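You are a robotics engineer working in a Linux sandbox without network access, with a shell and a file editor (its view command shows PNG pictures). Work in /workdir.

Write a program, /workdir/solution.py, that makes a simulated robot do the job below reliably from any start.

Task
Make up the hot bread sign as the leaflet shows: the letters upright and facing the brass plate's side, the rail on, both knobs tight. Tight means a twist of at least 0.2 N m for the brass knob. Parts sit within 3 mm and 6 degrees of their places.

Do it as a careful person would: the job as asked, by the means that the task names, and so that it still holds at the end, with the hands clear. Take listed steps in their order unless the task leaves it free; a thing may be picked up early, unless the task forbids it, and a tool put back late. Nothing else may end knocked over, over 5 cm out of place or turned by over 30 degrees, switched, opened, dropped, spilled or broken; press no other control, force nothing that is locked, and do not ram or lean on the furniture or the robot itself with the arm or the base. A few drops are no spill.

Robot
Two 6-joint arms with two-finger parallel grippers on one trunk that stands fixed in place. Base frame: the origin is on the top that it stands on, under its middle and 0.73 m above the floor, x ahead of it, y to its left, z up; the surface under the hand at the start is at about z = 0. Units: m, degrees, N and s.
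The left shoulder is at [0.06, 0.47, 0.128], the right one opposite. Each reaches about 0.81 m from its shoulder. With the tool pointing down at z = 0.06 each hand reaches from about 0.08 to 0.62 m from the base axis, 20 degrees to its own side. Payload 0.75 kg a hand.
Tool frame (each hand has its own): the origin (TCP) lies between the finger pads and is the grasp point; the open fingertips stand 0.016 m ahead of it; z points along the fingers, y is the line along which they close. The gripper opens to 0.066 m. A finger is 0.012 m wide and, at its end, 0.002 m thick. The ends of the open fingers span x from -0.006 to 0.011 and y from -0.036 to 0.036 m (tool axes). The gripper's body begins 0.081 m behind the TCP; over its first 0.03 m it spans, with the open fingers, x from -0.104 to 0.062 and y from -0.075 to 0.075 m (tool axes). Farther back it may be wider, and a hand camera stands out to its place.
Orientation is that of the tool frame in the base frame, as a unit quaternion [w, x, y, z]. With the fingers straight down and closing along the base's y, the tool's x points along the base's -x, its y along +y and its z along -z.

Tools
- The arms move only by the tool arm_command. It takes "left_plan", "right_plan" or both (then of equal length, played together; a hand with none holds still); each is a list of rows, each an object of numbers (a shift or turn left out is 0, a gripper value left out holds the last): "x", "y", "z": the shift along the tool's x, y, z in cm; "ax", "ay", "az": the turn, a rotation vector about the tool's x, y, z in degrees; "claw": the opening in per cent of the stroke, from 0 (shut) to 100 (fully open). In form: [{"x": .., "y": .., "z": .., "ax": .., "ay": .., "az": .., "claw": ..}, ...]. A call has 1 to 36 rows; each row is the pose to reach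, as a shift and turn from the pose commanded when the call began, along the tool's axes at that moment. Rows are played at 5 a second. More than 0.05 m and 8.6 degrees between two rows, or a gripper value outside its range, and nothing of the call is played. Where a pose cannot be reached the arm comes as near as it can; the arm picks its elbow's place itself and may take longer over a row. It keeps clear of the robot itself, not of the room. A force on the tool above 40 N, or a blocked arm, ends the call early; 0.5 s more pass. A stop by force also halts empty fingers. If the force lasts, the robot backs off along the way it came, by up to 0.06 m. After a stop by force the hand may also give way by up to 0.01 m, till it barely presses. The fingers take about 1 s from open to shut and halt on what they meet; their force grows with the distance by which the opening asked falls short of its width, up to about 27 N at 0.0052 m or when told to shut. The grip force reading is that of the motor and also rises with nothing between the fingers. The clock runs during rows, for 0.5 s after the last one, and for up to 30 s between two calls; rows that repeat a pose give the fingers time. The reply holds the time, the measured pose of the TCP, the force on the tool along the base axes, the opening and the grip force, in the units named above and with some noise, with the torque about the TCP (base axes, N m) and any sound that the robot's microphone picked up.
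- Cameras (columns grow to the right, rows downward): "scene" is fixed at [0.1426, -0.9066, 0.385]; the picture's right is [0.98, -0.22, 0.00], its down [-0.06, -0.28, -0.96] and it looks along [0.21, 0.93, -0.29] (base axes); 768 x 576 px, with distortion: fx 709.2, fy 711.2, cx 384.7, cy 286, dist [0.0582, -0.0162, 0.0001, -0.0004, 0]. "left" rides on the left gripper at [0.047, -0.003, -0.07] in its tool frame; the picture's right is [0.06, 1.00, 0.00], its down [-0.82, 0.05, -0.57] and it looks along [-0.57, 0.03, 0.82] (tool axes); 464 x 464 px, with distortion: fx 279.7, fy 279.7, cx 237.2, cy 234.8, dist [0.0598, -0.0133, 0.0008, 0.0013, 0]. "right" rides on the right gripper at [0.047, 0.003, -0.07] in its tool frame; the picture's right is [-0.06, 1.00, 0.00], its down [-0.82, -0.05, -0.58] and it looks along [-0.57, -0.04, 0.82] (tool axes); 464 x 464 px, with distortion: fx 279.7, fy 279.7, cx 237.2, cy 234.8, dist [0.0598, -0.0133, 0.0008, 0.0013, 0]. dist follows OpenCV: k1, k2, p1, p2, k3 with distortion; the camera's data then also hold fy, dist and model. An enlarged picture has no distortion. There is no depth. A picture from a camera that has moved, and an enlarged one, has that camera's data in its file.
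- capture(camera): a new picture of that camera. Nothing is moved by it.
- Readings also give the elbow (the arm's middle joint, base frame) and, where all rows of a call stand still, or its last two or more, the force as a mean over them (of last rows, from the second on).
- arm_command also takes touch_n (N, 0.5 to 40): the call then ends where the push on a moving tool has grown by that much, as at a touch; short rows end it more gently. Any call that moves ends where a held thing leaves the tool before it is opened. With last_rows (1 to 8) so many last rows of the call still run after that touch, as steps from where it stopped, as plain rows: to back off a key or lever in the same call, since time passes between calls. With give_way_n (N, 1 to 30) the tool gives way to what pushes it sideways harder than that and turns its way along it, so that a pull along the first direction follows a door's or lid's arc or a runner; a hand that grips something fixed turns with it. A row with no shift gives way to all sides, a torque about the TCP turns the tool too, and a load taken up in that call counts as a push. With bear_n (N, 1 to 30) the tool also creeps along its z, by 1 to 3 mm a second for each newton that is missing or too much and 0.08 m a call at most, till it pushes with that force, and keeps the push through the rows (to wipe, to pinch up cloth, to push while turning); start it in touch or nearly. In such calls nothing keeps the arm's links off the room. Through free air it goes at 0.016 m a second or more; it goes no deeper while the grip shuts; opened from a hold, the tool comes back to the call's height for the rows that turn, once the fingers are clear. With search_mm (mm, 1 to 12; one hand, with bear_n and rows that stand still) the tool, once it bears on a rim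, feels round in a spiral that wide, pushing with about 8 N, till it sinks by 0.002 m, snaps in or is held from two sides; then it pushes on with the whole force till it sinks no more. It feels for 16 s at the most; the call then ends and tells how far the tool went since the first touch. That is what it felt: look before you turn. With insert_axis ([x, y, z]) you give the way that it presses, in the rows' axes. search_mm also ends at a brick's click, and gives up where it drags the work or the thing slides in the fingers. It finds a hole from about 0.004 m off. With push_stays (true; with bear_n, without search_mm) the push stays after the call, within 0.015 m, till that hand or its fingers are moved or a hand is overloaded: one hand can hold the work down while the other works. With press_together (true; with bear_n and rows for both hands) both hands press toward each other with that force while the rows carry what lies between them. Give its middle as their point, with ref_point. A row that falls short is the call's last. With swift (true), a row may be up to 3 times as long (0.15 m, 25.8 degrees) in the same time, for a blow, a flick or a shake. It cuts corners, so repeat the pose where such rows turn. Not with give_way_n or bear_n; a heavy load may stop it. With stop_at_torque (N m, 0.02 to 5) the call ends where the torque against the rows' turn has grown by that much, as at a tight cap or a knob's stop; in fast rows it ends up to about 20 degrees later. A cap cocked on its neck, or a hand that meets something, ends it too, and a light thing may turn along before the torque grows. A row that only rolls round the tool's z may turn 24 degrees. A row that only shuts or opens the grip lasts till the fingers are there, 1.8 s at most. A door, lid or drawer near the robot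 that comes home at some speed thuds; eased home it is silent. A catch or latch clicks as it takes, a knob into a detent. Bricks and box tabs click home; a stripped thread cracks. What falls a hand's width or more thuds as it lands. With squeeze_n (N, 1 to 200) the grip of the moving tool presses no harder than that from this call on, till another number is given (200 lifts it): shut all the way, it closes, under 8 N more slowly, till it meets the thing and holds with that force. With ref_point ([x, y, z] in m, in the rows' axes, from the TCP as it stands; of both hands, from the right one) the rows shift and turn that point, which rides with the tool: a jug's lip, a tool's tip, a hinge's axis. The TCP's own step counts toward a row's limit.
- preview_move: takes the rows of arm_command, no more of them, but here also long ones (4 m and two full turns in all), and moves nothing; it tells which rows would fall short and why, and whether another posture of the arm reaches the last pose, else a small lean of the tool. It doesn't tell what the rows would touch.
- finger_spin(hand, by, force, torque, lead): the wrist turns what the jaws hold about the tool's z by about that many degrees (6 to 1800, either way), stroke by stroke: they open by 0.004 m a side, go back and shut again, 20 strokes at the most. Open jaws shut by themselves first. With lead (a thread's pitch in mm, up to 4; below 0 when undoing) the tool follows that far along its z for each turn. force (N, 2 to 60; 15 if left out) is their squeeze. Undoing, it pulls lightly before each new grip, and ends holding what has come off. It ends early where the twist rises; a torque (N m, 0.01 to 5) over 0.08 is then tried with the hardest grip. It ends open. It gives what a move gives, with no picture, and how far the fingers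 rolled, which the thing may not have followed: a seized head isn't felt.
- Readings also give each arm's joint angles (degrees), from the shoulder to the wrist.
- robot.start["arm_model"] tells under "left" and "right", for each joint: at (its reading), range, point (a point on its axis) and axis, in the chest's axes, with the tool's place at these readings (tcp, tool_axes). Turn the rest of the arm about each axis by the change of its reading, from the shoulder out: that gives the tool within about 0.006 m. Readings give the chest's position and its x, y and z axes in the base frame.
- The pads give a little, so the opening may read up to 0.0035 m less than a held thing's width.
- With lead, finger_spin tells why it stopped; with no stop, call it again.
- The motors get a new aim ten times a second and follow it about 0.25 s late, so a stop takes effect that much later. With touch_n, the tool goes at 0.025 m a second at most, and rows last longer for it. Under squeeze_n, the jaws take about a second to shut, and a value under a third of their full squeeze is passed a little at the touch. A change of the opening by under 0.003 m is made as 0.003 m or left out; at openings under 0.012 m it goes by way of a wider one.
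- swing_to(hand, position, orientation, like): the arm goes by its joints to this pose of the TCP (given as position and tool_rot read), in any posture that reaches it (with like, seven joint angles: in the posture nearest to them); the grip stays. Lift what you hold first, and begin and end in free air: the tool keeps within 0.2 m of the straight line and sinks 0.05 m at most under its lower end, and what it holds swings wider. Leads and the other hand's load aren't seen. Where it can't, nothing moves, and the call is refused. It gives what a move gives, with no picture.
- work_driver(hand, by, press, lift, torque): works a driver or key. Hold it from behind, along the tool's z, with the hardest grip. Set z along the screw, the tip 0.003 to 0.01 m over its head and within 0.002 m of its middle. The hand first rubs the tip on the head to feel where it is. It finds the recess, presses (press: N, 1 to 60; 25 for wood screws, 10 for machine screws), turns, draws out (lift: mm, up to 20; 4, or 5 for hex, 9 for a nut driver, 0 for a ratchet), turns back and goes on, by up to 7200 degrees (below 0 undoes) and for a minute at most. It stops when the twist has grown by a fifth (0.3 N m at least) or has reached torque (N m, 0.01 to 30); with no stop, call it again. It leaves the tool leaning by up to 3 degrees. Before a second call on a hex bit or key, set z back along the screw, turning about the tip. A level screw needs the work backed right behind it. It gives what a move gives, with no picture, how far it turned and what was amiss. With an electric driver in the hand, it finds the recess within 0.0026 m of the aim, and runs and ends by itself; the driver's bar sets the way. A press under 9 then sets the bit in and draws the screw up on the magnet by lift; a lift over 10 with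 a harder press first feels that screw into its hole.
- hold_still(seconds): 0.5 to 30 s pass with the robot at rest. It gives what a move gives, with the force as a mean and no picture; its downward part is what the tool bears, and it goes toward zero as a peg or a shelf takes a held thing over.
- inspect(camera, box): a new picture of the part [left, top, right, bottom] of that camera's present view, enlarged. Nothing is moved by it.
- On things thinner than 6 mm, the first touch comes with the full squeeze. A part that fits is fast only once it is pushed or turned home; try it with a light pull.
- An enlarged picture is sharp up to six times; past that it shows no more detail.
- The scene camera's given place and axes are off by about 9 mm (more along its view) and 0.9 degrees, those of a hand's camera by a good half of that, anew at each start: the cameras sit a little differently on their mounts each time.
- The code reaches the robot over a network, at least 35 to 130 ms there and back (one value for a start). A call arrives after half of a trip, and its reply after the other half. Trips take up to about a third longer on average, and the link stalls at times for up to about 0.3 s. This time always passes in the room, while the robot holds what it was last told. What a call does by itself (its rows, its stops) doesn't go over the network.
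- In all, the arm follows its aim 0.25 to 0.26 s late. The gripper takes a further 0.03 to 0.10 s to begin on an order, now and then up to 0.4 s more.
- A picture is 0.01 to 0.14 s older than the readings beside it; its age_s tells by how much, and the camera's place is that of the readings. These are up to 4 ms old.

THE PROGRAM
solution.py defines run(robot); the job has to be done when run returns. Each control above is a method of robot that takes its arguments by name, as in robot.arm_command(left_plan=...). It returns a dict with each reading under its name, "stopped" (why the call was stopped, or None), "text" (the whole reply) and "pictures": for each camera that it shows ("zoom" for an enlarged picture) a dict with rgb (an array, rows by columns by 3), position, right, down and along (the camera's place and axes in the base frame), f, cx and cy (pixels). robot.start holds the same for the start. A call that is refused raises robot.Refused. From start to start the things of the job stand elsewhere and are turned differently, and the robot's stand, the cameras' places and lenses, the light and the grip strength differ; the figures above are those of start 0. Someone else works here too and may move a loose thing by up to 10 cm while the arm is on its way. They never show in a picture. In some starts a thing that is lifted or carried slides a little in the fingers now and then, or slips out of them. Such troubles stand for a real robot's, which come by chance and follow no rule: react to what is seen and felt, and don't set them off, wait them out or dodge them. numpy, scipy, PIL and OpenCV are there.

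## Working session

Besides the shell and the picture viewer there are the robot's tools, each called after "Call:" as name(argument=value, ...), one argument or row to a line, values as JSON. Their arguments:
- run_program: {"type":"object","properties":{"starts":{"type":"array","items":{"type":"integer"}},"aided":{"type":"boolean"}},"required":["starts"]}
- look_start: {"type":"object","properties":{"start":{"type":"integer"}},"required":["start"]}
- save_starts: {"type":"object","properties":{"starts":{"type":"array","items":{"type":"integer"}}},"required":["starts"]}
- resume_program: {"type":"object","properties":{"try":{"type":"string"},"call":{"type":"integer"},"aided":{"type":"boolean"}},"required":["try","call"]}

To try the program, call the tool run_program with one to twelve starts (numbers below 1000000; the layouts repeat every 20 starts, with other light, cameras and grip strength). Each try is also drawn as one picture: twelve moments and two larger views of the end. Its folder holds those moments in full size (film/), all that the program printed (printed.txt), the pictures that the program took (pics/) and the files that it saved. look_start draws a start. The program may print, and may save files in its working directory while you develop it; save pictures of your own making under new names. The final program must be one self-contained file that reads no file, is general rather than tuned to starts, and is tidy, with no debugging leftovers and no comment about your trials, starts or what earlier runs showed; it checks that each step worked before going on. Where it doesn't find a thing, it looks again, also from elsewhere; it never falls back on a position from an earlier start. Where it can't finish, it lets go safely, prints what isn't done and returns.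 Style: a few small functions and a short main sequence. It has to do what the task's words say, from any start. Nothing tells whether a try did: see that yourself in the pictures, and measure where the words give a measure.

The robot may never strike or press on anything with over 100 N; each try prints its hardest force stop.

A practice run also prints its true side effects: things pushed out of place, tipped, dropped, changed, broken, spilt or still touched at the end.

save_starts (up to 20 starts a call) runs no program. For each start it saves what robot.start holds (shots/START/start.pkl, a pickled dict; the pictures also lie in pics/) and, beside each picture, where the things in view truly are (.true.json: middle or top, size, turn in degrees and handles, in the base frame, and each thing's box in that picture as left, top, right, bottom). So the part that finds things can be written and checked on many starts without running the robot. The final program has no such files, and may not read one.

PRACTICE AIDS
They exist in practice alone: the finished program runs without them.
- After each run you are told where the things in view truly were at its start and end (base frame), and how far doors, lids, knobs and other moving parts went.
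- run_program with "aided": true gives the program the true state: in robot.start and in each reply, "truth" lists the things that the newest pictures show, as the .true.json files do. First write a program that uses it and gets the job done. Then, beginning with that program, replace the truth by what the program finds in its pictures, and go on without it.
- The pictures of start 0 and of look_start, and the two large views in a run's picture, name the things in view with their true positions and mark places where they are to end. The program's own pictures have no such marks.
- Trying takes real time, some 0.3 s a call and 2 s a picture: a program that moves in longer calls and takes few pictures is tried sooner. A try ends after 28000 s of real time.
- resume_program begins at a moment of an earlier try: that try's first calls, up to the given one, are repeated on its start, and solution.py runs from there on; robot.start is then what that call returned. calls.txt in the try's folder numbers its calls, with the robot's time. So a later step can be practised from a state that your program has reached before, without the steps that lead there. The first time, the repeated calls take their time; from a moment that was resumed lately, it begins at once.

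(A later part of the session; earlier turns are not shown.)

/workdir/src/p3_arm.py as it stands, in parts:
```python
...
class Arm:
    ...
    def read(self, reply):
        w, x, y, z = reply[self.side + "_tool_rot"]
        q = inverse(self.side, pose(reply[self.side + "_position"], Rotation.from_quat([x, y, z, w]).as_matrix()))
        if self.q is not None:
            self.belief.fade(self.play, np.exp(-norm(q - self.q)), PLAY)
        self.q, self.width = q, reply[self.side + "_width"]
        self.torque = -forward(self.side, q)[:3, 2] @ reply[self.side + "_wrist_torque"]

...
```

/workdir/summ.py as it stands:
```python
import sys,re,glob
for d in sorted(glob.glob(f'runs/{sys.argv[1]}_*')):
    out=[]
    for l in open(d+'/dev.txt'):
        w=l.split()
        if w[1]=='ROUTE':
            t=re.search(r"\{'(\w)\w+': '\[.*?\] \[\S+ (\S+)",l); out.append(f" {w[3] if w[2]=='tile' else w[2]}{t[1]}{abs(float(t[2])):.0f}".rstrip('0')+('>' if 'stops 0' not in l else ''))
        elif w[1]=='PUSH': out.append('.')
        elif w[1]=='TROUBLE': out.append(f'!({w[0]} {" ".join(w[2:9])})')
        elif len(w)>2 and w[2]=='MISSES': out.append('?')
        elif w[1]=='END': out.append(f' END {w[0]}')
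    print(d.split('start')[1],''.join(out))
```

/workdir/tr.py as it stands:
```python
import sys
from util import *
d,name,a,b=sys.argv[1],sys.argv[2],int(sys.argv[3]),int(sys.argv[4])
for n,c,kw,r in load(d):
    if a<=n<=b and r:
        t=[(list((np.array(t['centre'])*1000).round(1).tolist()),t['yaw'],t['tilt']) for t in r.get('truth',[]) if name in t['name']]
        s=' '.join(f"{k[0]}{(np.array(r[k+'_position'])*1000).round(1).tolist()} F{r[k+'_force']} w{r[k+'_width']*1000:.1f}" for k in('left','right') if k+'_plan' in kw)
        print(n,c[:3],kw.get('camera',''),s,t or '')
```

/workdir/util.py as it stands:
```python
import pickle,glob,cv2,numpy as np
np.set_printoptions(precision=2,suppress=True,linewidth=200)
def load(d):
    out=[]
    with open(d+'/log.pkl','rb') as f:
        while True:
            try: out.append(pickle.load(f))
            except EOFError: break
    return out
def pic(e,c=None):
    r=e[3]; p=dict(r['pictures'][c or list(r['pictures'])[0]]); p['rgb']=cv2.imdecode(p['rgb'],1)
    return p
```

Call:
run_program(
  starts=[110,113,114,115,116,117,118,119,120,121,122,127],
  aided=true,
)

```text
start 110: the program ran to its end; ended at 1422 s after 756 calls; force stops 0; side effects: hs u is still touched; picture: runs/021_start110/film.png
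truly, at the start (base frame, m): sign base middle [0.21, 0.089, 0.048], turned 85.0 degrees; letter e tile middle [0.231, 0.483, 0.035], turned -106.0 degrees; letter q tile middle [0.219, 0.439, 0.035], turned -106.0 degrees; letter t tile middle [0.289, 0.467, 0.055], turned -106.0 degrees; letter n tile middle [0.276, 0.423, 0.055], turned -106.0 degrees; letter u tile middle [0.107, -0.211, 0.035], turned -103.0 degrees; letter p tile middle [0.097, -0.256, 0.035], turned -103.0 degrees; letter o tile middle [0.165, -0.225, 0.055], turned -103.0 degrees; letter e tile middle [0.155, -0.27, 0.055], turned -103.0 degrees; accented letter a tile middle [0.145, -0.315, 0.055], turned -103.0 degrees; sign rail middle [0.415, 0.058, 0.013], turned -95.0 degrees; brass knob middle [0.368, 0.38, 0.013], turned -139.0 degrees; brass knob middle [0.253, -0.33, 0.013], turned 149.0 degrees; rail rest middle [0.346, 0.068, 0.009], turned -89.0 degrees; leaflet middle [0.555, 0.131, 0.133], turned -88.0 degrees; letter block middle [0.126, -0.263, 0.018], turned -103.0 degrees
truly, at the end (base frame, m): sign base middle [0.21, 0.089, 0.048], turned 85.0 degrees; letter e tile middle [0.231, 0.483, 0.035], turned -106.0 degrees; letter q tile middle [0.209, 0.064, 0.045], turned 85.0 degrees; letter t tile middle [0.289, 0.467, 0.055], turned -106.0 degrees; letter n tile middle [0.276, 0.423, 0.055], turned -106.0 degrees; letter u tile middle [0.042, -0.089, 0.317], turned -130.0 degrees; letter p tile middle [0.198, -0.065, 0.045], turned 85.0 degrees; letter o tile middle [0.204, 0.006, 0.045], turned 85.0 degrees; letter e tile middle [0.155, -0.27, 0.055], turned -103.0 degrees; accented letter a tile middle [0.201, -0.029, 0.045], turned 85.0 degrees; sign rail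 middle [0.415, 0.058, 0.013], turned -95.0 degrees; brass knob middle [0.368, 0.38, 0.013], turned -139.0 degrees; brass knob middle [0.253, -0.33, 0.013], turned 149.0 degrees; letter f tile middle [0.264, 0.378, 0.055], turned -106.0 degrees; letter a tile middle [0.206, 0.394, 0.035], turned -106.0 degrees; letter block middle [0.248, 0.431, 0.018], turned -106.0 degrees
Setback: the tile is no longer where it was
Setback: the tile is nowhere to be seen
Setback: the tile is nowhere to be seen
Setback: the tile is nowhere to be seen
Setback: the tile is nowhere to be seen
Setback: the tile is nowhere to be seen
Setback: the tile is nowhere to be seen
Setback: the tile is nowhere to be seen
Not done: too many setbacks

start 113: the program ran to its end; ended at 1706 s after 899 calls; force stops 0; side effects: none; picture: runs/021_start113/film.png
truly, at the start (base frame, m): sign base middle [0.271, -0.029, 0.048], turned -96.0 degrees; letter e tile middle [0.243, 0.362, 0.035], turned -75.0 degrees; letter q tile middle [0.255, 0.318, 0.035], turned -75.0 degrees; letter t tile middle [0.301, 0.378, 0.055], turned -75.0 degrees; letter n tile middle [0.313, 0.334, 0.055], turned -75.0 degrees; letter u tile middle [0.254, -0.306, 0.035], turned -86.0 degrees; letter p tile middle [0.258, -0.352, 0.035], turned -86.0 degrees; letter o tile middle [0.314, -0.301, 0.055], turned -86.0 degrees; letter e tile middle [0.318, -0.347, 0.055], turned -86.0 degrees; accented letter a tile middle [0.321, -0.393, 0.055], turned -86.0 degrees; sign rail middle [0.478, -0.026, 0.026], turned -91.0 degrees; brass knob middle [0.552, 0.267, 0.013], turned -41.0 degrees; brass knob middle [0.407, -0.187, 0.013], turned -156.0 degrees; rail rest middle [0.455, 0.0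, 0.009], turned -96.0 degrees; letter f tile middle [0.325, 0.289, 0.055], turned -75.0 degrees; letter a tile middle [0.267, 0.273, 0.035], turned -75.0 degrees
truly, at the end (base frame, m): sign base middle [0.271, -0.029, 0.048], turned -96.0 degrees; letter e tile middle [0.243, 0.362, 0.035], turned -75.0 degrees; letter q tile middle [0.272, -0.004, 0.045], turned -96.0 degrees; letter t tile middle [0.301, 0.378, 0.055], turned -75.0 degrees; letter n tile middle [0.213, 0.517, 0.005], turned 77.0 degrees; letter u tile middle [0.269, -0.04, 0.045], turned -96.0 degrees; letter p tile middle [0.286, 0.125, 0.045], turned -95.0 degrees; letter o tile middle [0.279, 0.054, 0.045], turned -96.0 degrees; letter e tile middle [0.266, -0.075, 0.045], turned -96.0 degrees; accented letter a tile middle [0.282, 0.09, 0.045], turned -95.0 degrees; sign rail middle [0.478, -0.026, 0.026], turned -91.0 degrees; brass knob middle [0.552, 0.267, 0.013], turned -41.0 degrees; brass knob middle [0.407, -0.187, 0.013], turned -156.0 degrees; letter f tile middle [0.325, 0.289, 0.055], turned -75.0 degrees; letter block middle [0.284, 0.326, 0.018], turned -75.0 degrees; letter a tile middle [0.267, 0.273, 0.035], turned -75.0 degrees
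Setback: the tile is no longer where it was
Setback: the tile is no longer where it was
Setback: the tile is no longer where it was
Setback: the tile is no longer where it was
Setback: the tile is no longer where it was
Setback: the tile is no longer where it was
Setback: the tile is nowhere to be seen
Setback: the tile is nowhere to be seen
Setback: the tile is nowhere to be seen
Setback: the tile is nowhere to be seen
Setback: the tile is nowhere to be seen
Setback: the tile is nowhere to be seen
Setback: the tile is nowhere to be seen
Not done: too many setbacks

start 114: the program ran to its end; ended at 1880 s after 1295 calls; force stops 0; side effects: none; picture: runs/021_start114/film.png
truly, at the start (base frame, m): sign base middle [0.293, -0.025, 0.048], turned -90.0 degrees; letter e tile middle [0.256, 0.34, 0.035], turned -55.0 degrees; letter q tile middle [0.283, 0.302, 0.035], turned -55.0 degrees; letter t tile middle [0.305, 0.374, 0.055], turned -55.0 degrees; letter n tile middle [0.332, 0.337, 0.055], turned -55.0 degrees; letter u tile middle [0.226, -0.369, 0.035], turned -86.0 degrees; letter p tile middle [0.23, -0.414, 0.035], turned -86.0 degrees; letter o tile middle [0.286, -0.364, 0.055], turned -86.0 degrees; letter e tile middle [0.29, -0.41, 0.055], turned -86.0 degrees; accented letter a tile middle [0.293, -0.456, 0.055], turned -86.0 degrees; sign rail middle [0.509, 0.044, 0.008], turned -91.0 degrees; brass knob middle [0.573, 0.262, 0.013], turned 131.0 degrees; brass knob middle [0.365, -0.111, 0.013], turned -90.0 degrees; letter f tile middle [0.358, 0.299, 0.055], turned -55.0 degrees; letter block middle [0.308, 0.32, 0.018], turned -55.0 degrees; letter a tile middle [0.309, 0.265, 0.035], turned -55.0 degrees
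truly, at the end (base frame, m): sign base middle [0.281, 0.015, 0.048], turned -95.0 degrees; letter q tile middle [0.283, 0.04, 0.045], turned -95.0 degrees; letter n tile middle [0.274, -0.068, 0.045], turned -95.0 degrees; letter u tile middle [0.28, 0.004, 0.045], turned -95.0 degrees; letter o tile middle [0.288, 0.097, 0.045], turned -95.0 degrees; letter e tile middle [0.277, -0.032, 0.045], turned -95.0 degrees; accented letter a tile middle [0.291, 0.133, 0.045], turned -95.0 degrees; sign rail middle [0.281, 0.015, 0.078], turned 85.0 degrees; brass knob middle [0.114, 0.361, 0.013], turned -44.0 degrees; brass knob middle [0.265, -0.176, 0.098], turned 155.0 degrees; letter block middle [0.31, 0.321, 0.018], turned -55.0 degrees; letter a tile middle [0.311, 0.266, 0.035], turned -55.0 degrees; letter f tile middle [0.36, 0.3, 0.055], turned -55.0 degrees; letter r tile middle [0.236, -0.459, 0.035], turned -86.0 degrees; letter block middle [0.264, -0.412, 0.018], turned -86.0 degrees
Setback: the wrist was stopped: stopped in row 1 (right hand): the held thing left the tool; the commanded pose is now the measured one
Setback: the wrist was stopped: stopped in row 1 (right hand): the held thing left the tool; the commanded pose is now the measured one
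Setback: the knob is no longer where it was
Setback: the wrist was stopped: stopped in row 1 (right hand): the held thing left the tool; the commanded pose is now the measured one
Setback: the arm fell short: stopped in row 1 (left hand): the held thing left the tool; the commanded pose is now the measured one
Setback: the knob is no longer where it was
Setback: the knob is no longer where it was
Setback: the knob is no longer where it was
Setback: the knob cannot be gripped where it lies
Setback: the knob cannot be gripped where it lies
Setback: the arm fell short: None
Setback: the arm fell short: None
Not done: too many setbacks

start 115: the program ran to its end; ended at 1476 s after 925 calls; force stops 0; side effects: hs knob1 on the floor; picture: runs/021_start115/film.png
truly, at the start (base frame, m): sign base middle [0.256, -0.005, 0.048], turned -94.0 degrees; letter e tile middle [0.202, 0.439, 0.035], turned -105.0 degrees; letter q tile middle [0.19, 0.395, 0.035], turned -105.0 degrees; letter t tile middle [0.26, 0.423, 0.055], turned -105.0 degrees; letter n tile middle [0.248, 0.379, 0.055], turned -105.0 degrees; letter u tile middle [0.194, -0.322, 0.035], turned -69.0 degrees; letter p tile middle [0.211, -0.364, 0.035], turned -69.0 degrees; letter o tile middle [0.25, -0.3, 0.055], turned -69.0 degrees; letter e tile middle [0.267, -0.342, 0.055], turned -69.0 degrees; accented letter a tile middle [0.284, -0.385, 0.055], turned -69.0 degrees; sign rail middle [0.405, -0.036, 0.026], turned -90.0 degrees; brass knob middle [0.547, 0.297, 0.013], turned -4.0 degrees; brass knob middle [0.47, -0.346, 0.013], turned -41.0 degrees; rail rest middle [0.405, -0.036, 0.009], turned -90.0 degrees; leaflet middle [0.588, -0.061, 0.133], turned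 -88.0 degrees; letter r tile middle [0.228, -0.407, 0.035], turned -69.0 degrees
truly, at the end (base frame, m): sign base middle [0.256, -0.005, 0.048], turned -94.0 degrees; letter e tile middle [0.244, -0.159, 0.045], turned -95.0 degrees; letter q tile middle [0.258, 0.021, 0.045], turned -95.0 degrees; letter t tile middle [0.247, -0.124, 0.045], turned -94.0 degrees; letter n tile middle [0.249, -0.087, 0.045], turned -94.0 degrees; letter u tile middle [0.254, -0.016, 0.045], turned -95.0 degrees; letter p tile middle [0.267, 0.15, 0.045], turned -95.0 degrees; letter o tile middle [0.262, 0.078, 0.045], turned -95.0 degrees; letter e tile middle [0.252, -0.051, 0.045], turned -95.0 degrees; accented letter a tile middle [0.265, 0.114, 0.045], turned -95.0 degrees; sign rail middle [0.256, -0.004, 0.078], turned -94.0 degrees; brass knob middle [0.547, 0.297, 0.013], turned -4.0 degrees; letter f tile middle [0.236, 0.335, 0.055], turned -105.0 degrees; letter block middle [0.219, 0.387, 0.018], turned -105.0 degrees; letter a tile middle [0.178, 0.35, 0.035], turned -105.0 degrees
Setback: the arm fell short: stopped in row 5 (right hand): the held thing left the tool; the commanded pose is now the measured one
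Setback: the knob is nowhere to be seen
Setback: the knob is nowhere to be seen
Setback: the knob is nowhere to be seen
Setback: the knob is nowhere to be seen
Setback: the knob is nowhere to be seen
Setback: the knob is nowhere to be seen
Setback: the knob is nowhere to be seen
Not done: too many setbacks

start 116: the program ran to its end; ended at 1089 s after 890 calls; force stops 0; side effects: none; picture: runs/021_start116/film.png
truly, at the start (base frame, m): sign base middle [0.215, 0.05, 0.048], turned 72.0 degrees; letter e tile middle [0.377, 0.428, 0.035], turned -77.0 degrees; letter q tile middle [0.387, 0.383, 0.035], turned -77.0 degrees; letter t tile middle [0.435, 0.442, 0.055], turned -77.0 degrees; letter n tile middle [0.446, 0.397, 0.055], turned -77.0 degrees; letter u tile middle [0.257, -0.235, 0.035], turned -104.0 degrees; letter p tile middle [0.246, -0.279, 0.035], turned -104.0 degrees; letter o tile middle [0.315, -0.249, 0.055], turned -104.0 degrees; letter e tile middle [0.304, -0.294, 0.055], turned -104.0 degrees; accented letter a tile middle [0.293, -0.338, 0.055], turned -104.0 degrees; sign rail middle [0.419, 0.039, 0.026], turned -93.0 degrees; brass knob middle [0.185, 0.37, 0.013], turned 18.0 degrees; brass knob middle [0.574, -0.258, 0.013], turned -48.0 degrees; letter r tile middle [0.235, -0.324, 0.035], turned -104.0 degrees; letter block middle [0.275, -0.287, 0.018], turned -104.0 degrees; letter block middle [0.417, 0.39, 0.018], turned -77.0 degrees
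truly, at the end (base frame, m): sign base middle [0.214, 0.051, 0.048], turned 72.0 degrees; letter e tile middle [0.228, 0.096, 0.045], turned 72.0 degrees; letter q tile middle [0.206, 0.027, 0.045], turned 72.0 degrees; letter t tile middle [0.25, 0.164, 0.045], turned 72.0 degrees; letter n tile middle [0.239, 0.13, 0.045], turned 72.0 degrees; letter u tile middle [0.217, 0.062, 0.045], turned 73.0 degrees; letter p tile middle [0.167, -0.097, 0.045], turned 72.0 degrees; letter o tile middle [0.189, -0.028, 0.045], turned 72.0 degrees; letter e tile middle [0.261, 0.198, 0.045], turned 72.0 degrees; accented letter a tile middle [0.178, -0.063, 0.045], turned 72.0 degrees; sign rail middle [0.213, 0.051, 0.077], turned -108.0 degrees; brass knob middle [0.272, 0.234, 0.098], turned 133.0 degrees; brass knob middle [0.155, -0.132, 0.098], turned -49.0 degrees; letter r tile middle [0.235, -0.324, 0.035], turned -104.0 degrees; letter f tile middle [0.457, 0.352, 0.055], turned -77.0 degrees; letter block middle [0.417, 0.39, 0.018], turned -76.0 degrees
Setback: the knob is no longer where it was

start 117: the program ran to its end; ended at 1137 s after 962 calls; force stops 0; side effects: none; picture: runs/021_start117/film.png
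truly, at the start (base frame, m): sign base middle [0.203, 0.032, 0.048], turned -83.0 degrees; letter e tile middle [0.212, 0.414, 0.035], turned -105.0 degrees; letter q tile middle [0.201, 0.37, 0.035], turned -105.0 degrees; letter t tile middle [0.27, 0.399, 0.055], turned -105.0 degrees; letter n tile middle [0.259, 0.355, 0.055], turned -105.0 degrees; letter u tile middle [0.146, -0.256, 0.035], turned -78.0 degrees; letter p tile middle [0.156, -0.301, 0.035], turned -78.0 degrees; letter o tile middle [0.205, -0.243, 0.055], turned -78.0 degrees; letter e tile middle [0.215, -0.288, 0.055], turned -78.0 degrees; accented letter a tile middle [0.224, -0.333, 0.055], turned -78.0 degrees; sign rail middle [0.34, 0.044, 0.008], turned 86.0 degrees; brass knob middle [0.513, 0.404, 0.013], turned 160.0 degrees; brass knob middle [0.522, -0.35, 0.013], turned -44.0 degrees; rail rest middle [0.392, 0.076, 0.009], turned -94.0 degrees; leaflet middle [0.585, 0.078, 0.133], turned -79.0 degrees; letter f tile middle [0.247, 0.31, 0.055], turned -105.0 degrees
truly, at the end (base frame, m): sign base middle [0.198, 0.033, 0.048], turned -83.0 degrees; letter e tile middle [0.216, -0.122, 0.045], turned -83.0 degrees; letter q tile middle [0.195, 0.058, 0.045], turned -83.0 degrees; letter t tile middle [0.212, -0.086, 0.045], turned -83.0 degrees; letter n tile middle [0.207, -0.05, 0.045], turned -83.0 degrees; letter u tile middle [0.199, 0.022, 0.045], turned -84.0 degrees; letter p tile middle [0.18, 0.186, 0.045], turned -83.0 degrees; letter o tile middle [0.188, 0.115, 0.045], turned -83.0 degrees; letter e tile middle [0.203, -0.014, 0.045], turned -83.0 degrees; accented letter a tile middle [0.184, 0.151, 0.045], turned -84.0 degrees; sign rail middle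 [0.199, 0.034, 0.077], turned 97.0 degrees; brass knob middle [0.176, 0.224, 0.098], turned 43.0 degrees; brass knob middle [0.22, -0.158, 0.098], turned 29.0 degrees; letter f tile middle [0.251, 0.309, 0.055], turned -106.0 degrees; letter block middle [0.235, 0.361, 0.018], turned -106.0 degrees; letter r tile middle [0.165, -0.345, 0.035], turned -78.0 degrees

start 118: the program ran to its end; ended at 1204 s after 977 calls; force stops 0; side effects: none; picture: runs/021_start118/film.png
truly, at the start (base frame, m): sign base middle [0.273, -0.004, 0.048], turned -85.0 degrees; letter e tile middle [0.295, 0.387, 0.035], turned -72.0 degrees; letter q tile middle [0.309, 0.344, 0.035], turned -72.0 degrees; letter t tile middle [0.352, 0.406, 0.055], turned -72.0 degrees; letter n tile middle [0.366, 0.362, 0.055], turned -72.0 degrees; letter u tile middle [0.337, -0.298, 0.035], turned -124.0 degrees; letter p tile middle [0.311, -0.336, 0.035], turned -124.0 degrees; letter o tile middle [0.386, -0.331, 0.055], turned -124.0 degrees; letter e tile middle [0.361, -0.369, 0.055], turned -124.0 degrees; accented letter a tile middle [0.335, -0.408, 0.055], turned -124.0 degrees; sign rail middle [0.158, -0.037, 0.008], turned -91.0 degrees; brass knob middle [0.538, 0.304, 0.013], turned 4.0 degrees; brass knob middle [0.394, -0.18, 0.013], turned -7.0 degrees; rail rest middle [0.38, 0.02, 0.009], turned -90.0 degrees; letter r tile middle [0.285, -0.374, 0.035], turned -124.0 degrees; letter block middle [0.336, -0.353, 0.018], turned -124.0 degrees
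truly, at the end (base frame, m): sign base middle [0.27, -0.003, 0.048], turned -86.0 degrees; letter e tile middle [0.282, -0.158, 0.045], turned -85.0 degrees; letter q tile middle [0.268, 0.021, 0.045], turned -86.0 degrees; letter t tile middle [0.279, -0.122, 0.045], turned -85.0 degrees; letter n tile middle [0.276, -0.086, 0.045], turned -85.0 degrees; letter u tile middle [0.27, -0.015, 0.045], turned -85.0 degrees; letter p tile middle [0.257, 0.151, 0.045], turned -85.0 degrees; letter o tile middle [0.263, 0.079, 0.045], turned -85.0 degrees; letter e tile middle [0.273, -0.05, 0.045], turned -85.0 degrees; accented letter a tile middle [0.26, 0.115, 0.045], turned -86.0 degrees; sign rail middle [0.27, -0.003, 0.078], turned -85.0 degrees; brass knob middle [0.255, 0.188, 0.098], turned -36.0 degrees; brass knob middle [0.285, -0.195, 0.098], turned -20.0 degrees; letter r tile middle [0.286, -0.376, 0.035], turned -124.0 degrees; letter f tile middle [0.382, 0.319, 0.055], turned -72.0 degrees; letter block middle [0.337, -0.355, 0.018], turned -124.0 degrees
Setback: the knob is no longer where it was

start 119: the program ran to its end; ended at 1757 s after 1275 calls; force stops 0; side effects: none; picture: runs/021_start119/film.png
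truly, at the start (base frame, m): sign base middle [0.245, 0.0, 0.048], turned -79.0 degrees; letter e tile middle [0.16, 0.351, 0.035], turned -62.0 degrees; letter q tile middle [0.182, 0.31, 0.035], turned -62.0 degrees; letter t tile middle [0.213, 0.379, 0.055], turned -62.0 degrees; letter n tile middle [0.235, 0.339, 0.055], turned -62.0 degrees; letter u tile middle [0.283, -0.285, 0.035], turned -113.0 degrees; letter p tile middle [0.265, -0.327, 0.035], turned -113.0 degrees; letter o tile middle [0.338, -0.309, 0.055], turned -113.0 degrees; letter e tile middle [0.32, -0.351, 0.055], turned -113.0 degrees; accented letter a tile middle [0.301, -0.393, 0.055], turned -113.0 degrees; sign rail middle [0.464, 0.093, 0.008], turned -91.0 degrees; brass knob middle [0.428, 0.36, 0.013], turned 173.0 degrees; brass knob middle [0.415, -0.288, 0.013], turned -138.0 degrees; rail rest middle [0.402, 0.06, 0.009], turned -94.0 degrees; letter block middle [0.293, -0.339, 0.018], turned -113.0 degrees; letter r tile middle [0.246, -0.369, 0.035], turned -113.0 degrees
truly, at the end (base frame, m): sign base middle [0.24, 0.024, 0.048], turned -81.0 degrees; letter e tile middle [0.265, -0.13, 0.045], turned -80.0 degrees; letter q tile middle [0.235, 0.048, 0.045], turned -81.0 degrees; letter t tile middle [0.259, -0.094, 0.045], turned -80.0 degrees; letter n tile middle [0.253, -0.059, 0.045], turned -80.0 degrees; letter u tile middle [0.241, 0.012, 0.045], turned -81.0 degrees; letter p tile middle [0.214, 0.176, 0.045], turned -81.0 degrees; letter o tile middle [0.226, 0.105, 0.045], turned -81.0 degrees; letter e tile middle [0.247, -0.023, 0.045], turned -80.0 degrees; accented letter a tile middle [0.219, 0.141, 0.045], turned -81.0 degrees; sign rail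 middle [0.24, 0.024, 0.078], turned -80.0 degrees; brass knob middle [0.208, 0.213, 0.103], turned -165.0 degrees; brass knob middle [0.271, -0.166, 0.098], turned -60.0 degrees; letter r tile middle [0.251, -0.369, 0.035], turned -114.0 degrees; letter f tile middle [0.256, 0.298, 0.055], turned -62.0 degrees; letter block middle [0.298, -0.339, 0.018], turned -114.0 degrees
Setback: the tile is no longer where it was
Setback: the wrist was stopped: stopped in row 1 (right hand): the held thing left the tool; the commanded pose is now the measured one
Setback: the wrist was stopped: stopped in row 1 (right hand): the held thing left the tool; the commanded pose is now the measured one
Setback: the knob is no longer where it was
Setback: the wrist was stopped: stopped in row 1 (right hand): the held thing left the tool; the commanded pose is now the measured one
Setback: the knob is no longer where it was
Setback: the knob is no longer where it was
Setback: the knob is no longer where it was
Setback: the knob is no longer where it was
Setback: the knob is no longer where it was
Setback: the wrist was stopped: stopped in row 1 (right hand): the held thing left the tool; the commanded pose is now the measured one

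start 120: the program ran to its end; ended at 1141 s after 905 calls; force stops 0; side effects: none; picture: runs/021_start120/film.png
truly, at the start (base frame, m): sign base middle [0.291, 0.0, 0.048], turned -84.0 degrees; letter e tile middle [0.231, 0.373, 0.035], turned -67.0 degrees; letter q tile middle [0.249, 0.33, 0.035], turned -67.0 degrees; letter t tile middle [0.286, 0.396, 0.055], turned -67.0 degrees; letter n tile middle [0.304, 0.354, 0.055], turned -67.0 degrees; letter u tile middle [0.227, -0.301, 0.035], turned -85.0 degrees; letter p tile middle [0.231, -0.347, 0.035], turned -85.0 degrees; letter o tile middle [0.287, -0.296, 0.055], turned -85.0 degrees; letter e tile middle [0.29, -0.342, 0.055], turned -85.0 degrees; accented letter a tile middle [0.294, -0.388, 0.055], turned -85.0 degrees; sign rail middle [0.438, -0.003, 0.026], turned -89.0 degrees; brass knob middle [0.512, 0.215, 0.013], turned -165.0 degrees; brass knob middle [0.52, -0.387, 0.013], turned -123.0 degrees; letter block middle [0.261, -0.345, 0.018], turned -85.0 degrees; rail rest middle [0.438, -0.003, 0.009], turned -89.0 degrees; letter r tile middle [0.234, -0.393, 0.035], turned -85.0 degrees
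truly, at the end (base frame, m): sign base middle [0.286, 0.003, 0.048], turned -83.0 degrees; letter e tile middle [0.303, -0.151, 0.045], turned -83.0 degrees; letter q tile middle [0.283, 0.028, 0.045], turned -83.0 degrees; letter t tile middle [0.3, -0.115, 0.045], turned -83.0 degrees; letter n tile middle [0.295, -0.079, 0.045], turned -83.0 degrees; letter u tile middle [0.287, -0.008, 0.045], turned -83.0 degrees; letter p tile middle [0.268, 0.157, 0.045], turned -83.0 degrees; letter o tile middle [0.276, 0.086, 0.045], turned -83.0 degrees; letter e tile middle [0.291, -0.043, 0.045], turned -83.0 degrees; accented letter a tile middle [0.272, 0.122, 0.045], turned -83.0 degrees; sign rail middle [0.286, 0.004, 0.078], turned -83.0 degrees; brass knob middle [0.264, 0.194, 0.098], turned -146.0 degrees; brass knob middle [0.308, -0.188, 0.099], turned -30.0 degrees; letter r tile middle [0.235, -0.393, 0.035], turned -85.0 degrees; letter f tile middle [0.324, 0.311, 0.055], turned -67.0 degrees; letter block middle [0.261, -0.344, 0.018], turned -85.0 degrees
Setback: the tile is no longer where it was

start 121: the program ran to its end; ended at 1580 s after 905 calls; force stops 0; side effects: none; picture: runs/021_start121/film.png
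truly, at the start (base frame, m): sign base middle [0.266, 0.045, 0.048], turned -74.0 degrees; letter e tile middle [0.357, 0.423, 0.035], turned -90.0 degrees; letter q tile middle [0.357, 0.377, 0.035], turned -90.0 degrees; letter t tile middle [0.417, 0.423, 0.055], turned -90.0 degrees; letter n tile middle [0.417, 0.377, 0.055], turned -90.0 degrees; letter u tile middle [0.18, -0.256, 0.035], turned -81.0 degrees; letter p tile middle [0.187, -0.302, 0.035], turned -81.0 degrees; letter o tile middle [0.239, -0.247, 0.055], turned -81.0 degrees; letter e tile middle [0.246, -0.293, 0.055], turned -81.0 degrees; accented letter a tile middle [0.253, -0.338, 0.055], turned -81.0 degrees; sign rail middle [0.436, 0.031, 0.026], turned -99.0 degrees; brass knob middle [0.181, 0.416, 0.013], turned 164.0 degrees; brass knob middle [0.512, -0.254, 0.013], turned -27.0 degrees; letter block middle [0.217, -0.297, 0.018], turned -81.0 degrees; letter r tile middle [0.194, -0.347, 0.035], turned -81.0 degrees; rail rest middle [0.436, 0.031, 0.009], turned -99.0 degrees
truly, at the end (base frame, m): sign base middle [0.266, 0.045, 0.048], turned -74.0 degrees; letter e tile middle [0.156, 0.04, 0.005], turned -180.0 degrees; letter q tile middle [0.259, 0.068, 0.045], turned -74.0 degrees; letter t tile middle [0.299, -0.07, 0.045], turned -74.0 degrees; letter n tile middle [0.289, -0.035, 0.045], turned -73.0 degrees; letter u tile middle [0.269, 0.034, 0.045], turned -74.0 degrees; letter p tile middle [0.222, 0.193, 0.045], turned -74.0 degrees; letter o tile middle [0.242, 0.124, 0.045], turned -74.0 degrees; letter e tile middle [0.279, 0.0, 0.045], turned -74.0 degrees; accented letter a tile middle [0.232, 0.158, 0.045], turned -74.0 degrees; sign rail middle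 [0.436, 0.031, 0.026], turned -99.0 degrees; brass knob middle [0.181, 0.416, 0.013], turned 164.0 degrees; brass knob middle [0.512, -0.254, 0.013], turned -27.0 degrees; letter a tile middle [0.357, 0.331, 0.035], turned -91.0 degrees; letter f tile middle [0.417, 0.331, 0.055], turned -91.0 degrees; letter block middle [0.388, 0.377, 0.018], turned -91.0 degrees
Setback: the tile is no longer where it was
Setback: the tile is nowhere to be seen
Setback: the tile is nowhere to be seen
Setback: the tile is nowhere to be seen
Setback: the tile is nowhere to be seen
Setback: the tile is nowhere to be seen
Setback: the tile is nowhere to be seen
Setback: the tile is nowhere to be seen
Not done: too many setbacks

start 122: the program ran to its end; ended at 1062 s after 726 calls; force stops 0; side effects: hs rail is still touched; picture: runs/021_start122/film.png
truly, at the start (base frame, m): sign base middle [0.25, 0.021, 0.048], turned 73.0 degrees; letter e tile middle [0.307, 0.442, 0.035], turned -79.0 degrees; letter q tile middle [0.316, 0.397, 0.035], turned -79.0 degrees; letter t tile middle [0.366, 0.453, 0.055], turned -79.0 degrees; letter n tile middle [0.375, 0.408, 0.055], turned -79.0 degrees; letter u tile middle [0.376, -0.314, 0.035], turned -53.0 degrees; letter p tile middle [0.403, -0.351, 0.035], turned -53.0 degrees; letter o tile middle [0.424, -0.279, 0.055], turned -53.0 degrees; letter e tile middle [0.451, -0.316, 0.055], turned -53.0 degrees; accented letter a tile middle [0.479, -0.353, 0.055], turned -53.0 degrees; sign rail middle [0.417, 0.07, 0.026], turned -88.0 degrees; brass knob middle [0.497, 0.157, 0.013], turned 89.0 degrees; brass knob middle [0.185, -0.422, 0.013], turned 96.0 degrees; letter block middle [0.346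, 0.402, 0.018], turned -79.0 degrees; letter f tile middle [0.383, 0.363, 0.055], turned -79.0 degrees; letter r tile middle [0.431, -0.388, 0.035], turned -53.0 degrees
truly, at the end (base frame, m): sign base middle [0.25, 0.021, 0.048], turned 73.0 degrees; letter e tile middle [0.265, 0.066, 0.045], turned 73.0 degrees; letter q tile middle [0.244, -0.003, 0.045], turned 73.0 degrees; letter t tile middle [0.285, 0.135, 0.045], turned 73.0 degrees; letter n tile middle [0.275, 0.101, 0.045], turned 73.0 degrees; letter u tile middle [0.254, 0.032, 0.045], turned 73.0 degrees; letter p tile middle [0.206, -0.127, 0.045], turned 73.0 degrees; letter o tile middle [0.227, -0.058, 0.045], turned 73.0 degrees; letter e tile middle [0.296, 0.17, 0.045], turned 73.0 degrees; accented letter a tile middle [0.217, -0.092, 0.045], turned 73.0 degrees; sign rail middle [0.25, 0.022, 0.159], turned -107.0 degrees; brass knob middle [0.497, 0.157, 0.013], turned 89.0 degrees; brass knob middle [0.185, -0.422, 0.013], turned 96.0 degrees; rail rest middle [0.417, 0.07, 0.009], turned -88.0 degrees; letter a tile middle [0.325, 0.352, 0.035], turned -79.0 degrees; letter f tile middle [0.384, 0.363, 0.055], turned -79.0 degrees
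Setback: the base is no longer where it was
Setback: the base is no longer where it was
Setback: the base is no longer where it was
Setback: the base is no longer where it was
Setback: the base is no longer where it was
Setback: the base is no longer where it was
Setback: the base is no longer where it was
Setback: the base is no longer where it was
Not done: too many setbacks

start 127: the program ran to its end; ended at 1731 s after 1085 calls; force stops 0; side effects: none; picture: runs/021_start127/film.png
truly, at the start (base frame, m): sign base middle [0.191, 0.095, 0.048], turned -85.0 degrees; letter e tile middle [0.223, 0.487, 0.035], turned -94.0 degrees; letter q tile middle [0.22, 0.441, 0.035], turned -94.0 degrees; letter t tile middle [0.283, 0.483, 0.055], turned -94.0 degrees; letter n tile middle [0.28, 0.437, 0.055], turned -94.0 degrees; letter u tile middle [0.199, -0.216, 0.035], turned -67.0 degrees; letter p tile middle [0.217, -0.258, 0.035], turned -67.0 degrees; letter o tile middle [0.254, -0.193, 0.055], turned -67.0 degrees; letter e tile middle [0.272, -0.235, 0.055], turned -67.0 degrees; accented letter a tile middle [0.29, -0.277, 0.055], turned -67.0 degrees; sign rail middle [0.311, 0.1, 0.026], turned -85.0 degrees; brass knob middle [0.516, 0.431, 0.013], turned 16.0 degrees; brass knob middle [0.454, -0.234, 0.013], turned 153.0 degrees; rail rest middle [0.311, 0.1, 0.009], turned -85.0 degrees; letter block middle [0.245, -0.246, 0.018], turned -67.0 degrees; letter r tile middle [0.235, -0.301, 0.035], turned -67.0 degrees
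truly, at the end (base frame, m): sign base middle [0.186, 0.112, 0.048], turned -87.0 degrees; letter e tile middle [0.194, -0.043, 0.045], turned -87.0 degrees; letter q tile middle [0.184, 0.137, 0.045], turned -87.0 degrees; letter t tile middle [0.192, -0.007, 0.045], turned -87.0 degrees; letter n tile middle [0.19, 0.029, 0.045], turned -87.0 degrees; letter u tile middle [0.186, 0.101, 0.045], turned -87.0 degrees; letter p tile middle [0.177, 0.267, 0.045], turned -87.0 degrees; letter o tile middle [0.181, 0.195, 0.045], turned -87.0 degrees; letter e tile middle [0.188, 0.065, 0.045], turned -87.0 degrees; accented letter a tile middle [0.179, 0.231, 0.045], turned -87.0 degrees; sign rail middle [0.187, 0.112, 0.078], turned -87.0 degrees; brass knob middle [0.516, 0.431, 0.013], turned 16.0 degrees; brass knob middle [0.197, -0.08, 0.099], turned -118.0 degrees; letter f tile middle [0.277, 0.391, 0.055], turned -94.0 degrees; letter a tile middle [0.217, 0.395, 0.035], turned -94.0 degrees; letter block middle [0.251, 0.439, 0.018], turned -94.0 degrees
Setback: the wrist was stopped: stopped in row 1 (right hand): the held thing left the tool; the commanded pose is now the measured one
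Setback: the wrist was stopped: stopped in row 1 (right hand): the held thing left the tool; the commanded pose is now the measured one
Setback: the arm fell short: None
Setback: the knob is nowhere to be seen
Setback: the knob is nowhere to be seen
Setback: the knob is nowhere to be seen
Setback: the knob is nowhere to be seen
Setback: the knob is nowhere to be seen
Not done: too many setbacks
```

```bash
cd /workdir && cat ed.py; python3 - <<'E'
s=open('summ.py').read()
s=s.replace("""        elif w[1]=='PUSH'""","""        elif w[1] in('MEET','SLIDE'): out.append(' '+w[1])
        elif w[1]=='twists': out.append('T' if w[2]=='True' else 't')
        elif w[1]=='PUSH'""")
open('summ.py','w').write(s)
E
grep -n "park(rig, but=\[" src/p7_job.py; python3 summ.py 021 | cut -c1-700
```

```text
def sub(f,a,b,c=1):
    f='/workdir/src/'+f if '/' not in f else f
    s=open(f).read(); assert a in s,(f,a); open(f,'w').write(s.replace(a,b,c))
28:    park(rig, but=[arms[0], part.holder])
110  Pr>??. Pr.. Ãr.. Or>. Ol.. Ql...... Ur>?. Ul?!(265 the tile is no longer where it)???!(343 the tile is nowhere to be seen)!(410 the tile is nowhere to be seen)!(473 the tile is nowhere to be seen)!(542 the tile is nowhere to be seen)!(613 the tile is nowhere to be seen)!(688 the tile is nowhere to be seen)!(756 the tile is nowhere to be seen)!(756 too many setbacks) END 756
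113  Pr>??. Pl?!(101 the tile is no longer where it)? Pl12?!(129 the tile is no longer where it)? Pl?!(155 the tile is no longer where it)? Pl12?!(180 the tile is no longer where it)? Pl?!(208 the tile is no longer where it)?? Pl22.. Ãr22.. Or12... Ql12... Ur... Er.. Nl>??. Nr?!(449 the tile is no longer where it)???!(519 the tile is nowhere to be seen)!(582 the tile is nowhere to be seen)!(644 the tile is nowhere to be seen)!(707 the tile is nowhere to be seen)!(770 the tile is nowhere to be seen)!(835 the tile is nowhere to be seen)!(899 the tile is nowhere to be seen)!(899 too many setbacks) END 899
114  Pr>??. Pl... Ãr>?. Ãl.. Or22.. Ql12.. Ur.. Er.. Nl>??. Nr.. Tl>??. Tr.. El>??. Er... SLIDE. MEET?. raill.. knobr.. knobrttttttt!(749 the wrist was stopped: stopped in row) knobr!(802 the wrist was stopped: stopped in row) knobr?!(828 the knob is no longer where it) knobr!(869 the wrist was stopped: stopped in row) knobrT knobl25>???. knobl?!(958 the arm fell short: stopped in row) knobl?!(979 the knob is no longer where it) knobl??.?.?.?..?!(1050 the knob is no longer where it)??? knobl.......?..?!(1148 the knob is no longer where it)???!(1195 the knob cannot be gripped where it)!(1226 the knob cannot be gripped where it) knobl25>!(1260 the arm fell short: None) knobl25>!(1295 the arm f
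115  Pr>?. Pl.. Ãr>?. Ãl.. Or22.. Ql>. Ql.. Ur12..... Er.. Nl22.. Tl>. Tr.. El22>??. Er.. raill.. knobr!(520 the arm fell short: stopped in row)!(578 the knob is nowhere to be seen)!(634 the knob is nowhere to be seen)!(693 the knob is nowhere to be seen)!(751 the knob is nowhere to be seen)!(809 the knob is nowhere to be seen)!(867 the knob is nowhere to be seen)!(925 the knob is nowhere to be seen)!(925 too many setbacks) END 925
116  Pr.. Ãr... Or.. Ql............ Ur12.. El.. Nl.. Tl.. Er>. El.... raill.. knobr25>. knobr.. knobrtttttttT knobl?!(667 the knob is no longer where it)??? knobl.. knobltttttttT END 890
117 ? Pr>. Pl......... Ãr>. Ãl... Or22........ Ql... Ur12.. Er.. Nl12.. Tl22.. El>. Er.. raill.. knobr.. knobrtttttttT knobl.. knobltttttttT END 962
118  Pr>. Pl.. Ãr>. Ãl... Or22.... Ql... Ur12..... Er..... Nl22.. Tl>??. Tr.. El>??. Er... raill.. knobr?!(550 the knob is no longer where it)??? knobr.. knobrtttttttT knobl25>. knobl.. knobltttttttT END 977
119  Pr>. Pl!(98 the tile is no longer where it) Pl12... Ãr22........... Or22.. Ql.. Ur.. Er.. Nl22.. Tl>?. Tr...... El>. Er.. raill.. knobr.. knobrttttttt!(804 the wrist was stopped: stopped in row) knobr!(840 the wrist was stopped: stopped in row) knobr?!(870 the knob is no longer where it) knobr!(921 the wrist was stopped: stopped in row) knobrT knobl.. knoblt?!(1041 the knob is no longer where it) knoblt?!(1095 the knob is no longer where it)? knobl?!(1127 the knob is no longer where it)? knobl?!(1156 the knob is no longer where it)? knobl?!(1187 the knob is no longer where it)?? knobr!(1230 the wrist was stopped: stopped in row)?? knobrT END 1275
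120  Pr>??. Pl?!(94 the tile is no longer where it)?? Pl12... Ãr>. Ãl.. Or22.. Ql.. Ur12.. Er.... Nl22.. Tl>??. Tr.. El>??. Er.. raill.. knobr.. knobrtttttttT knobl.. knobltttttttT END 905
121  Pr>?. Pl....... Ãr>?. Ãl.... Or>?. Ol.. Ql.. Ur12.. Er12.. Nl12.. Tl22.... El>?. Er?!(456 the tile is no longer where it)???!(525 the tile is nowhere to be seen)!(588 the tile is nowhere to be seen)!(655 the tile is nowhere to be seen)!(719 the tile is nowhere to be seen)!(783 the tile is nowhere to be seen)!(846 the tile is nowhere to be seen)!(905 the tile is nowhere to be seen)!(905 too many setbacks) END 905
122  Pr.. Ãr.. Or.... Ql.. Ur12.. El... Nl... Tl.. Er>??. El..... raill?!(419 the base is no longer where it)??. raill?!(464 the base is no longer where it)??. raill?!(509 the base is no longer where it)??. raill?!(552 the base is no longer where it)??. raill?!(595 the base is no longer where it)??. raill?!(640 the base is no longer where it)??. raill?!(685 the base is no longer where it)??. raill?!(726 the base is no longer where it)!(726 too many setbacks) END 726
127  Pr>. Pl.. Ãr>. Ãl... Or>. Ol.. Ql.. Ur12... Er12.. Nl... Tl12.... El12... raill.. knobr.. knobrttttttt!(661 the wrist was stopped: stopped in row) knobr!(697 the wrist was stopped: stopped in row)?????!(740 the arm fell short: None)?!(810 the knob is nowhere to be seen)?!(878 the knob is nowhere to be seen)?!(946 the knob is nowhere to be seen)!(1015 the knob is nowhere to be seen)?!(1085 the knob is nowhere to be seen)!(1085 too many setbacks) END 1085
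```

```bash
cd /workdir && awk '$1>=235 && $1<=275' runs/021_start110/dev.txt | cut -c1-260; python3 tr.py runs/021_start110 "letter u" 240 272
```

```text
235 settle 2 [array([0.11, 0.17, -1.26])]
236 PUSH [(array([-0.57, 0.04, -0.49]), [0.3, -3.6, 5.8])]
237 PUSH [(array([-1.18, -0.25, 2.23]), [2.4, -8.1, 15.1])]
237 let go at [-25.2 -0.4 16.2] [-0.3 0.1 -0. ] [(0.0083, [2.4, -8.1, 15.1])]
240 l sees tile 1.00/58 d[-0.1 -0.2 0.1] [-0. -0. -0.] -> [-25. -0. 16.1] [-0. -0. -0.]
240 ROUTE tile U from [104.7 -209.3 6. ] [-0. -0. -102.8] stops 1 to [105. 0. 0.] [0. 0. -150.] {'right': '[-3. 0. 50.] [180. 0. -0.]'} 1.0
244 r sees letter rack 0.98/167 d[-0. 0.9 0.2] [0.1 0. 0. ] -> [123.9 -260.8 0. ] [-0. -0. -102.8]
246 r sees letter rack 0.96/127 d[-0.2 0.4 -0. ] [0. 0. 0.] -> [123.9 -260.8 0. ] [0. -0. -102.8]
247 settle 1 [array([-0.42, 0.05, 0.34])]
251 r sees tile 1.00/65 d[-0. 0.3 0.2] [0. 0.3 -0.1] -> [3.2 -0.3 50. ] [-180. -0.3 0.1]
254 settle 0 [array([-0.14, -0.08, -1.17])]
255 r sees base 0.73/151 0.73/151 d[0. 0.1 0. ] [0. 0.1 0. ] -> [208.5 91.6 0. ] [-0. -0. 85.4]
255 r MISSES tile 0.52/65 0.56/61 -> [3.2 -0.3 50. ] [-180. -0.3 0.1]
256 settle 1 [array([0.48, 0.22, -1.2 ])]
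257 r sees base 0.71/101 0.71/101 d[-0. -0.3 -0. ] [0. 0. -0.] -> [208.6 91.6 0. ] [-0. -0. 85.4]
257 r sees tile 0.69/65 0.70/64 d[0. 0. 0.1] [0. 0.1 -0.1] -> [3.2 -0.4 49.8] [-180. -0.3 0.1]
258 settle 1 [array([0.32, 0.44, -0.52])]
259 PUSH [(array([-0.01, 0.06, 2.09]), [-0.7, -4.4, 7.8])]
259 let go at [-99.6 95.9 0.1] [-0.1 0. 124.5] [(0.0077, [-0.7, -4.4, 7.8])]
261 ROUTE tile U from [105. 0. 0.] [0. 0. -150.] stops 0 to [209.5 102.5 16. ] [-0. -0. 85.4] {'left': '[-3. 0. 50.] [180. 0. -0.]'} 0.0
265 l MISSES tile 0.00/86 0.03/86 -> [105. 0. 0.] [0. 0. -150.]
265 TROUBLE the tile is no longer where it was
271 recognise base 1 True 0.88/660 0.55/710 [208. 88. 0.] [0. 0. 84.]
273 recognise base 2 True 0.88/660 0.82/594 0.55/710 0.58/606 [208.3 91.8 -0. ] [0. -0. 85.3]
275 l sees base 0.82/631 0.82/630 d[0.2 0.2 -0. ] [0.1 0. 0.1] -> [208.3 91.8 -0. ] [0. -0. 85.3]
240 cap left  [([107.0, -211.0, 35.0], -103.0, 0)]
241 arm  l[202.8, 58.1, 195.6] F[0.3, 0.2, -8.0] w26.2 [([107.0, -211.0, 35.0], -103.0, 0)]
242 arm  l[264.5, 485.2, 299.3] F[9.7, 0.8, 7.1] w26.2 [([107.0, -211.0, 35.0], -103.0, 0)]
243 arm  r[101.2, -202.7, 193.3] F[1.3, 1.0, 7.0] w26.3 [([107.0, -211.0, 35.0], -103.0, 0)]
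244 cap right  [([107.0, -211.0, 35.0], -103.0, 0)]
245 arm  r[103.1, -202.4, 90.8] F[-1.3, 1.8, 7.8] w26.3 [([107.0, -211.0, 35.0], -103.0, 0)]
246 cap right  [([107.0, -211.0, 35.0], -103.0, 0)]
247 arm  r[102.2, -201.9, 55.5] F[1.9, 1.3, 8.1] w26.3 [([107.0, -211.0, 35.0], -103.0, 0)]
248 arm  r[101.9, -202.0, 55.3] F[-1.1, -0.4, 0.4] w7.7 [([108.0, -212.0, 35.0], -103.0, 0)]
249 arm  r[102.2, -201.1, 81.9] F[-0.1, 1.3, -11.5] w7.7 [([108.0, -211.0, 62.0], -103.0, 0)]
250 arm  r[102.6, -200.8, 118.4] F[-1.7, 0.8, -10.5] w7.7 [([109.0, -211.0, 98.0], -103.0, 0)]
251 cap right  [([109.0, -211.0, 99.0], -103.0, 0)]
252 arm  r[103.6, -202.1, 193.9] F[-1.2, 2.4, -9.3] w7.7 [([109.0, -212.0, 174.0], -103.0, 0)]
253 arm  r[102.2, 4.9, 194.5] F[-1.1, -20.5, -8.4] w7.7 [([106.0, -3.0, 174.0], -150.0, 0)]
254 arm  r[102.3, 6.3, 107.8] F[1.1, 3.5, 6.0] w7.7 [([107.0, -2.0, 87.0], -150.0, 0)]
255 cap right  [([107.0, -2.0, 87.0], -150.0, 0)]
256 arm  r[102.0, 5.7, 62.9] F[0.3, 4.4, 5.9] w7.7 [([107.0, -3.0, 43.0], -150.0, 0)]
257 cap right  [([107.0, -3.0, 43.0], -150.0, 0)]
258 arm  r[102.5, 5.7, 52.5] F[-0.1, 2.8, 5.9] w7.7 [([107.0, -3.0, 32.0], -150.0, 0)]
259 arm  r[102.6, 6.2, 49.1] F[-0.7, -4.4, 7.8] w7.7 [([107.0, -2.0, 29.0], -150.0, 0)]
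260 arm  r[102.9, 5.9, 48.9] F[1.2, 5.4, -0.8] w25.7 [([103.0, 5.0, 29.0], -151.0, 3)]
261 arm  r[102.9, 6.8, 90.6] F[-1.0, -0.5, -8.8] w25.7 [([103.0, 6.0, 71.0], -151.0, 3)]
262 arm  r[102.9, 6.9, 193.5] F[0.5, -2.7, -8.4] w25.7 [([103.0, 6.0, 174.0], -151.0, 3)]
263 arm  r[263.6, -491.8, 300.4] F[10.4, 0.3, 7.6] w25.7 [([260.0, -483.0, 280.0], 179.0, 3)]
264 arm  l[106.1, -2.3, 197.5] F[-1.5, 20.7, -9.2] w26.2 [([260.0, -483.0, 280.0], 179.0, 3)]
265 cap left  [([260.0, -483.0, 280.0], 179.0, 3)]
266 arm  l[105.4, -2.5, 197.9] F[-1.0, 3.3, -5.1] w36.2 [([260.0, -483.0, 280.0], 179.0, 3)]
267 arm  r[262.6, -492.6, 300.5] F[-3.0, -2.5, -6.0] w35.7 [([260.0, -478.0, 280.0], 179.0, 3)]
268 arm  l[105.6, -2.9, 247.5] F[-0.9, 22.1, -11.6] w36.2 r[263.6, -492.3, 350.9] F[-8.3, 0.2, -13.0] w35.7 [([260.0, -478.0, 331.0], 179.0, 3)]
269 arm  r[263.4, -492.3, 300.5] F[10.9, -0.8, 10.4] w35.7 [([260.0, -478.0, 281.0], 179.0, 3)]
270 arm  l[137.0, 205.1, 340.4] F[2.1, -11.0, 9.1] w66.0 [([260.0, -478.0, 280.0], 179.0, 3)]
271 cap left  [([260.0, -478.0, 280.0], 179.0, 3)]
272 arm  l[270.5, 190.9, 340.8] F[-10.2, 9.9, -13.1] w66.0 [([260.0, -478.0, 280.0], 179.0, 3)]
```

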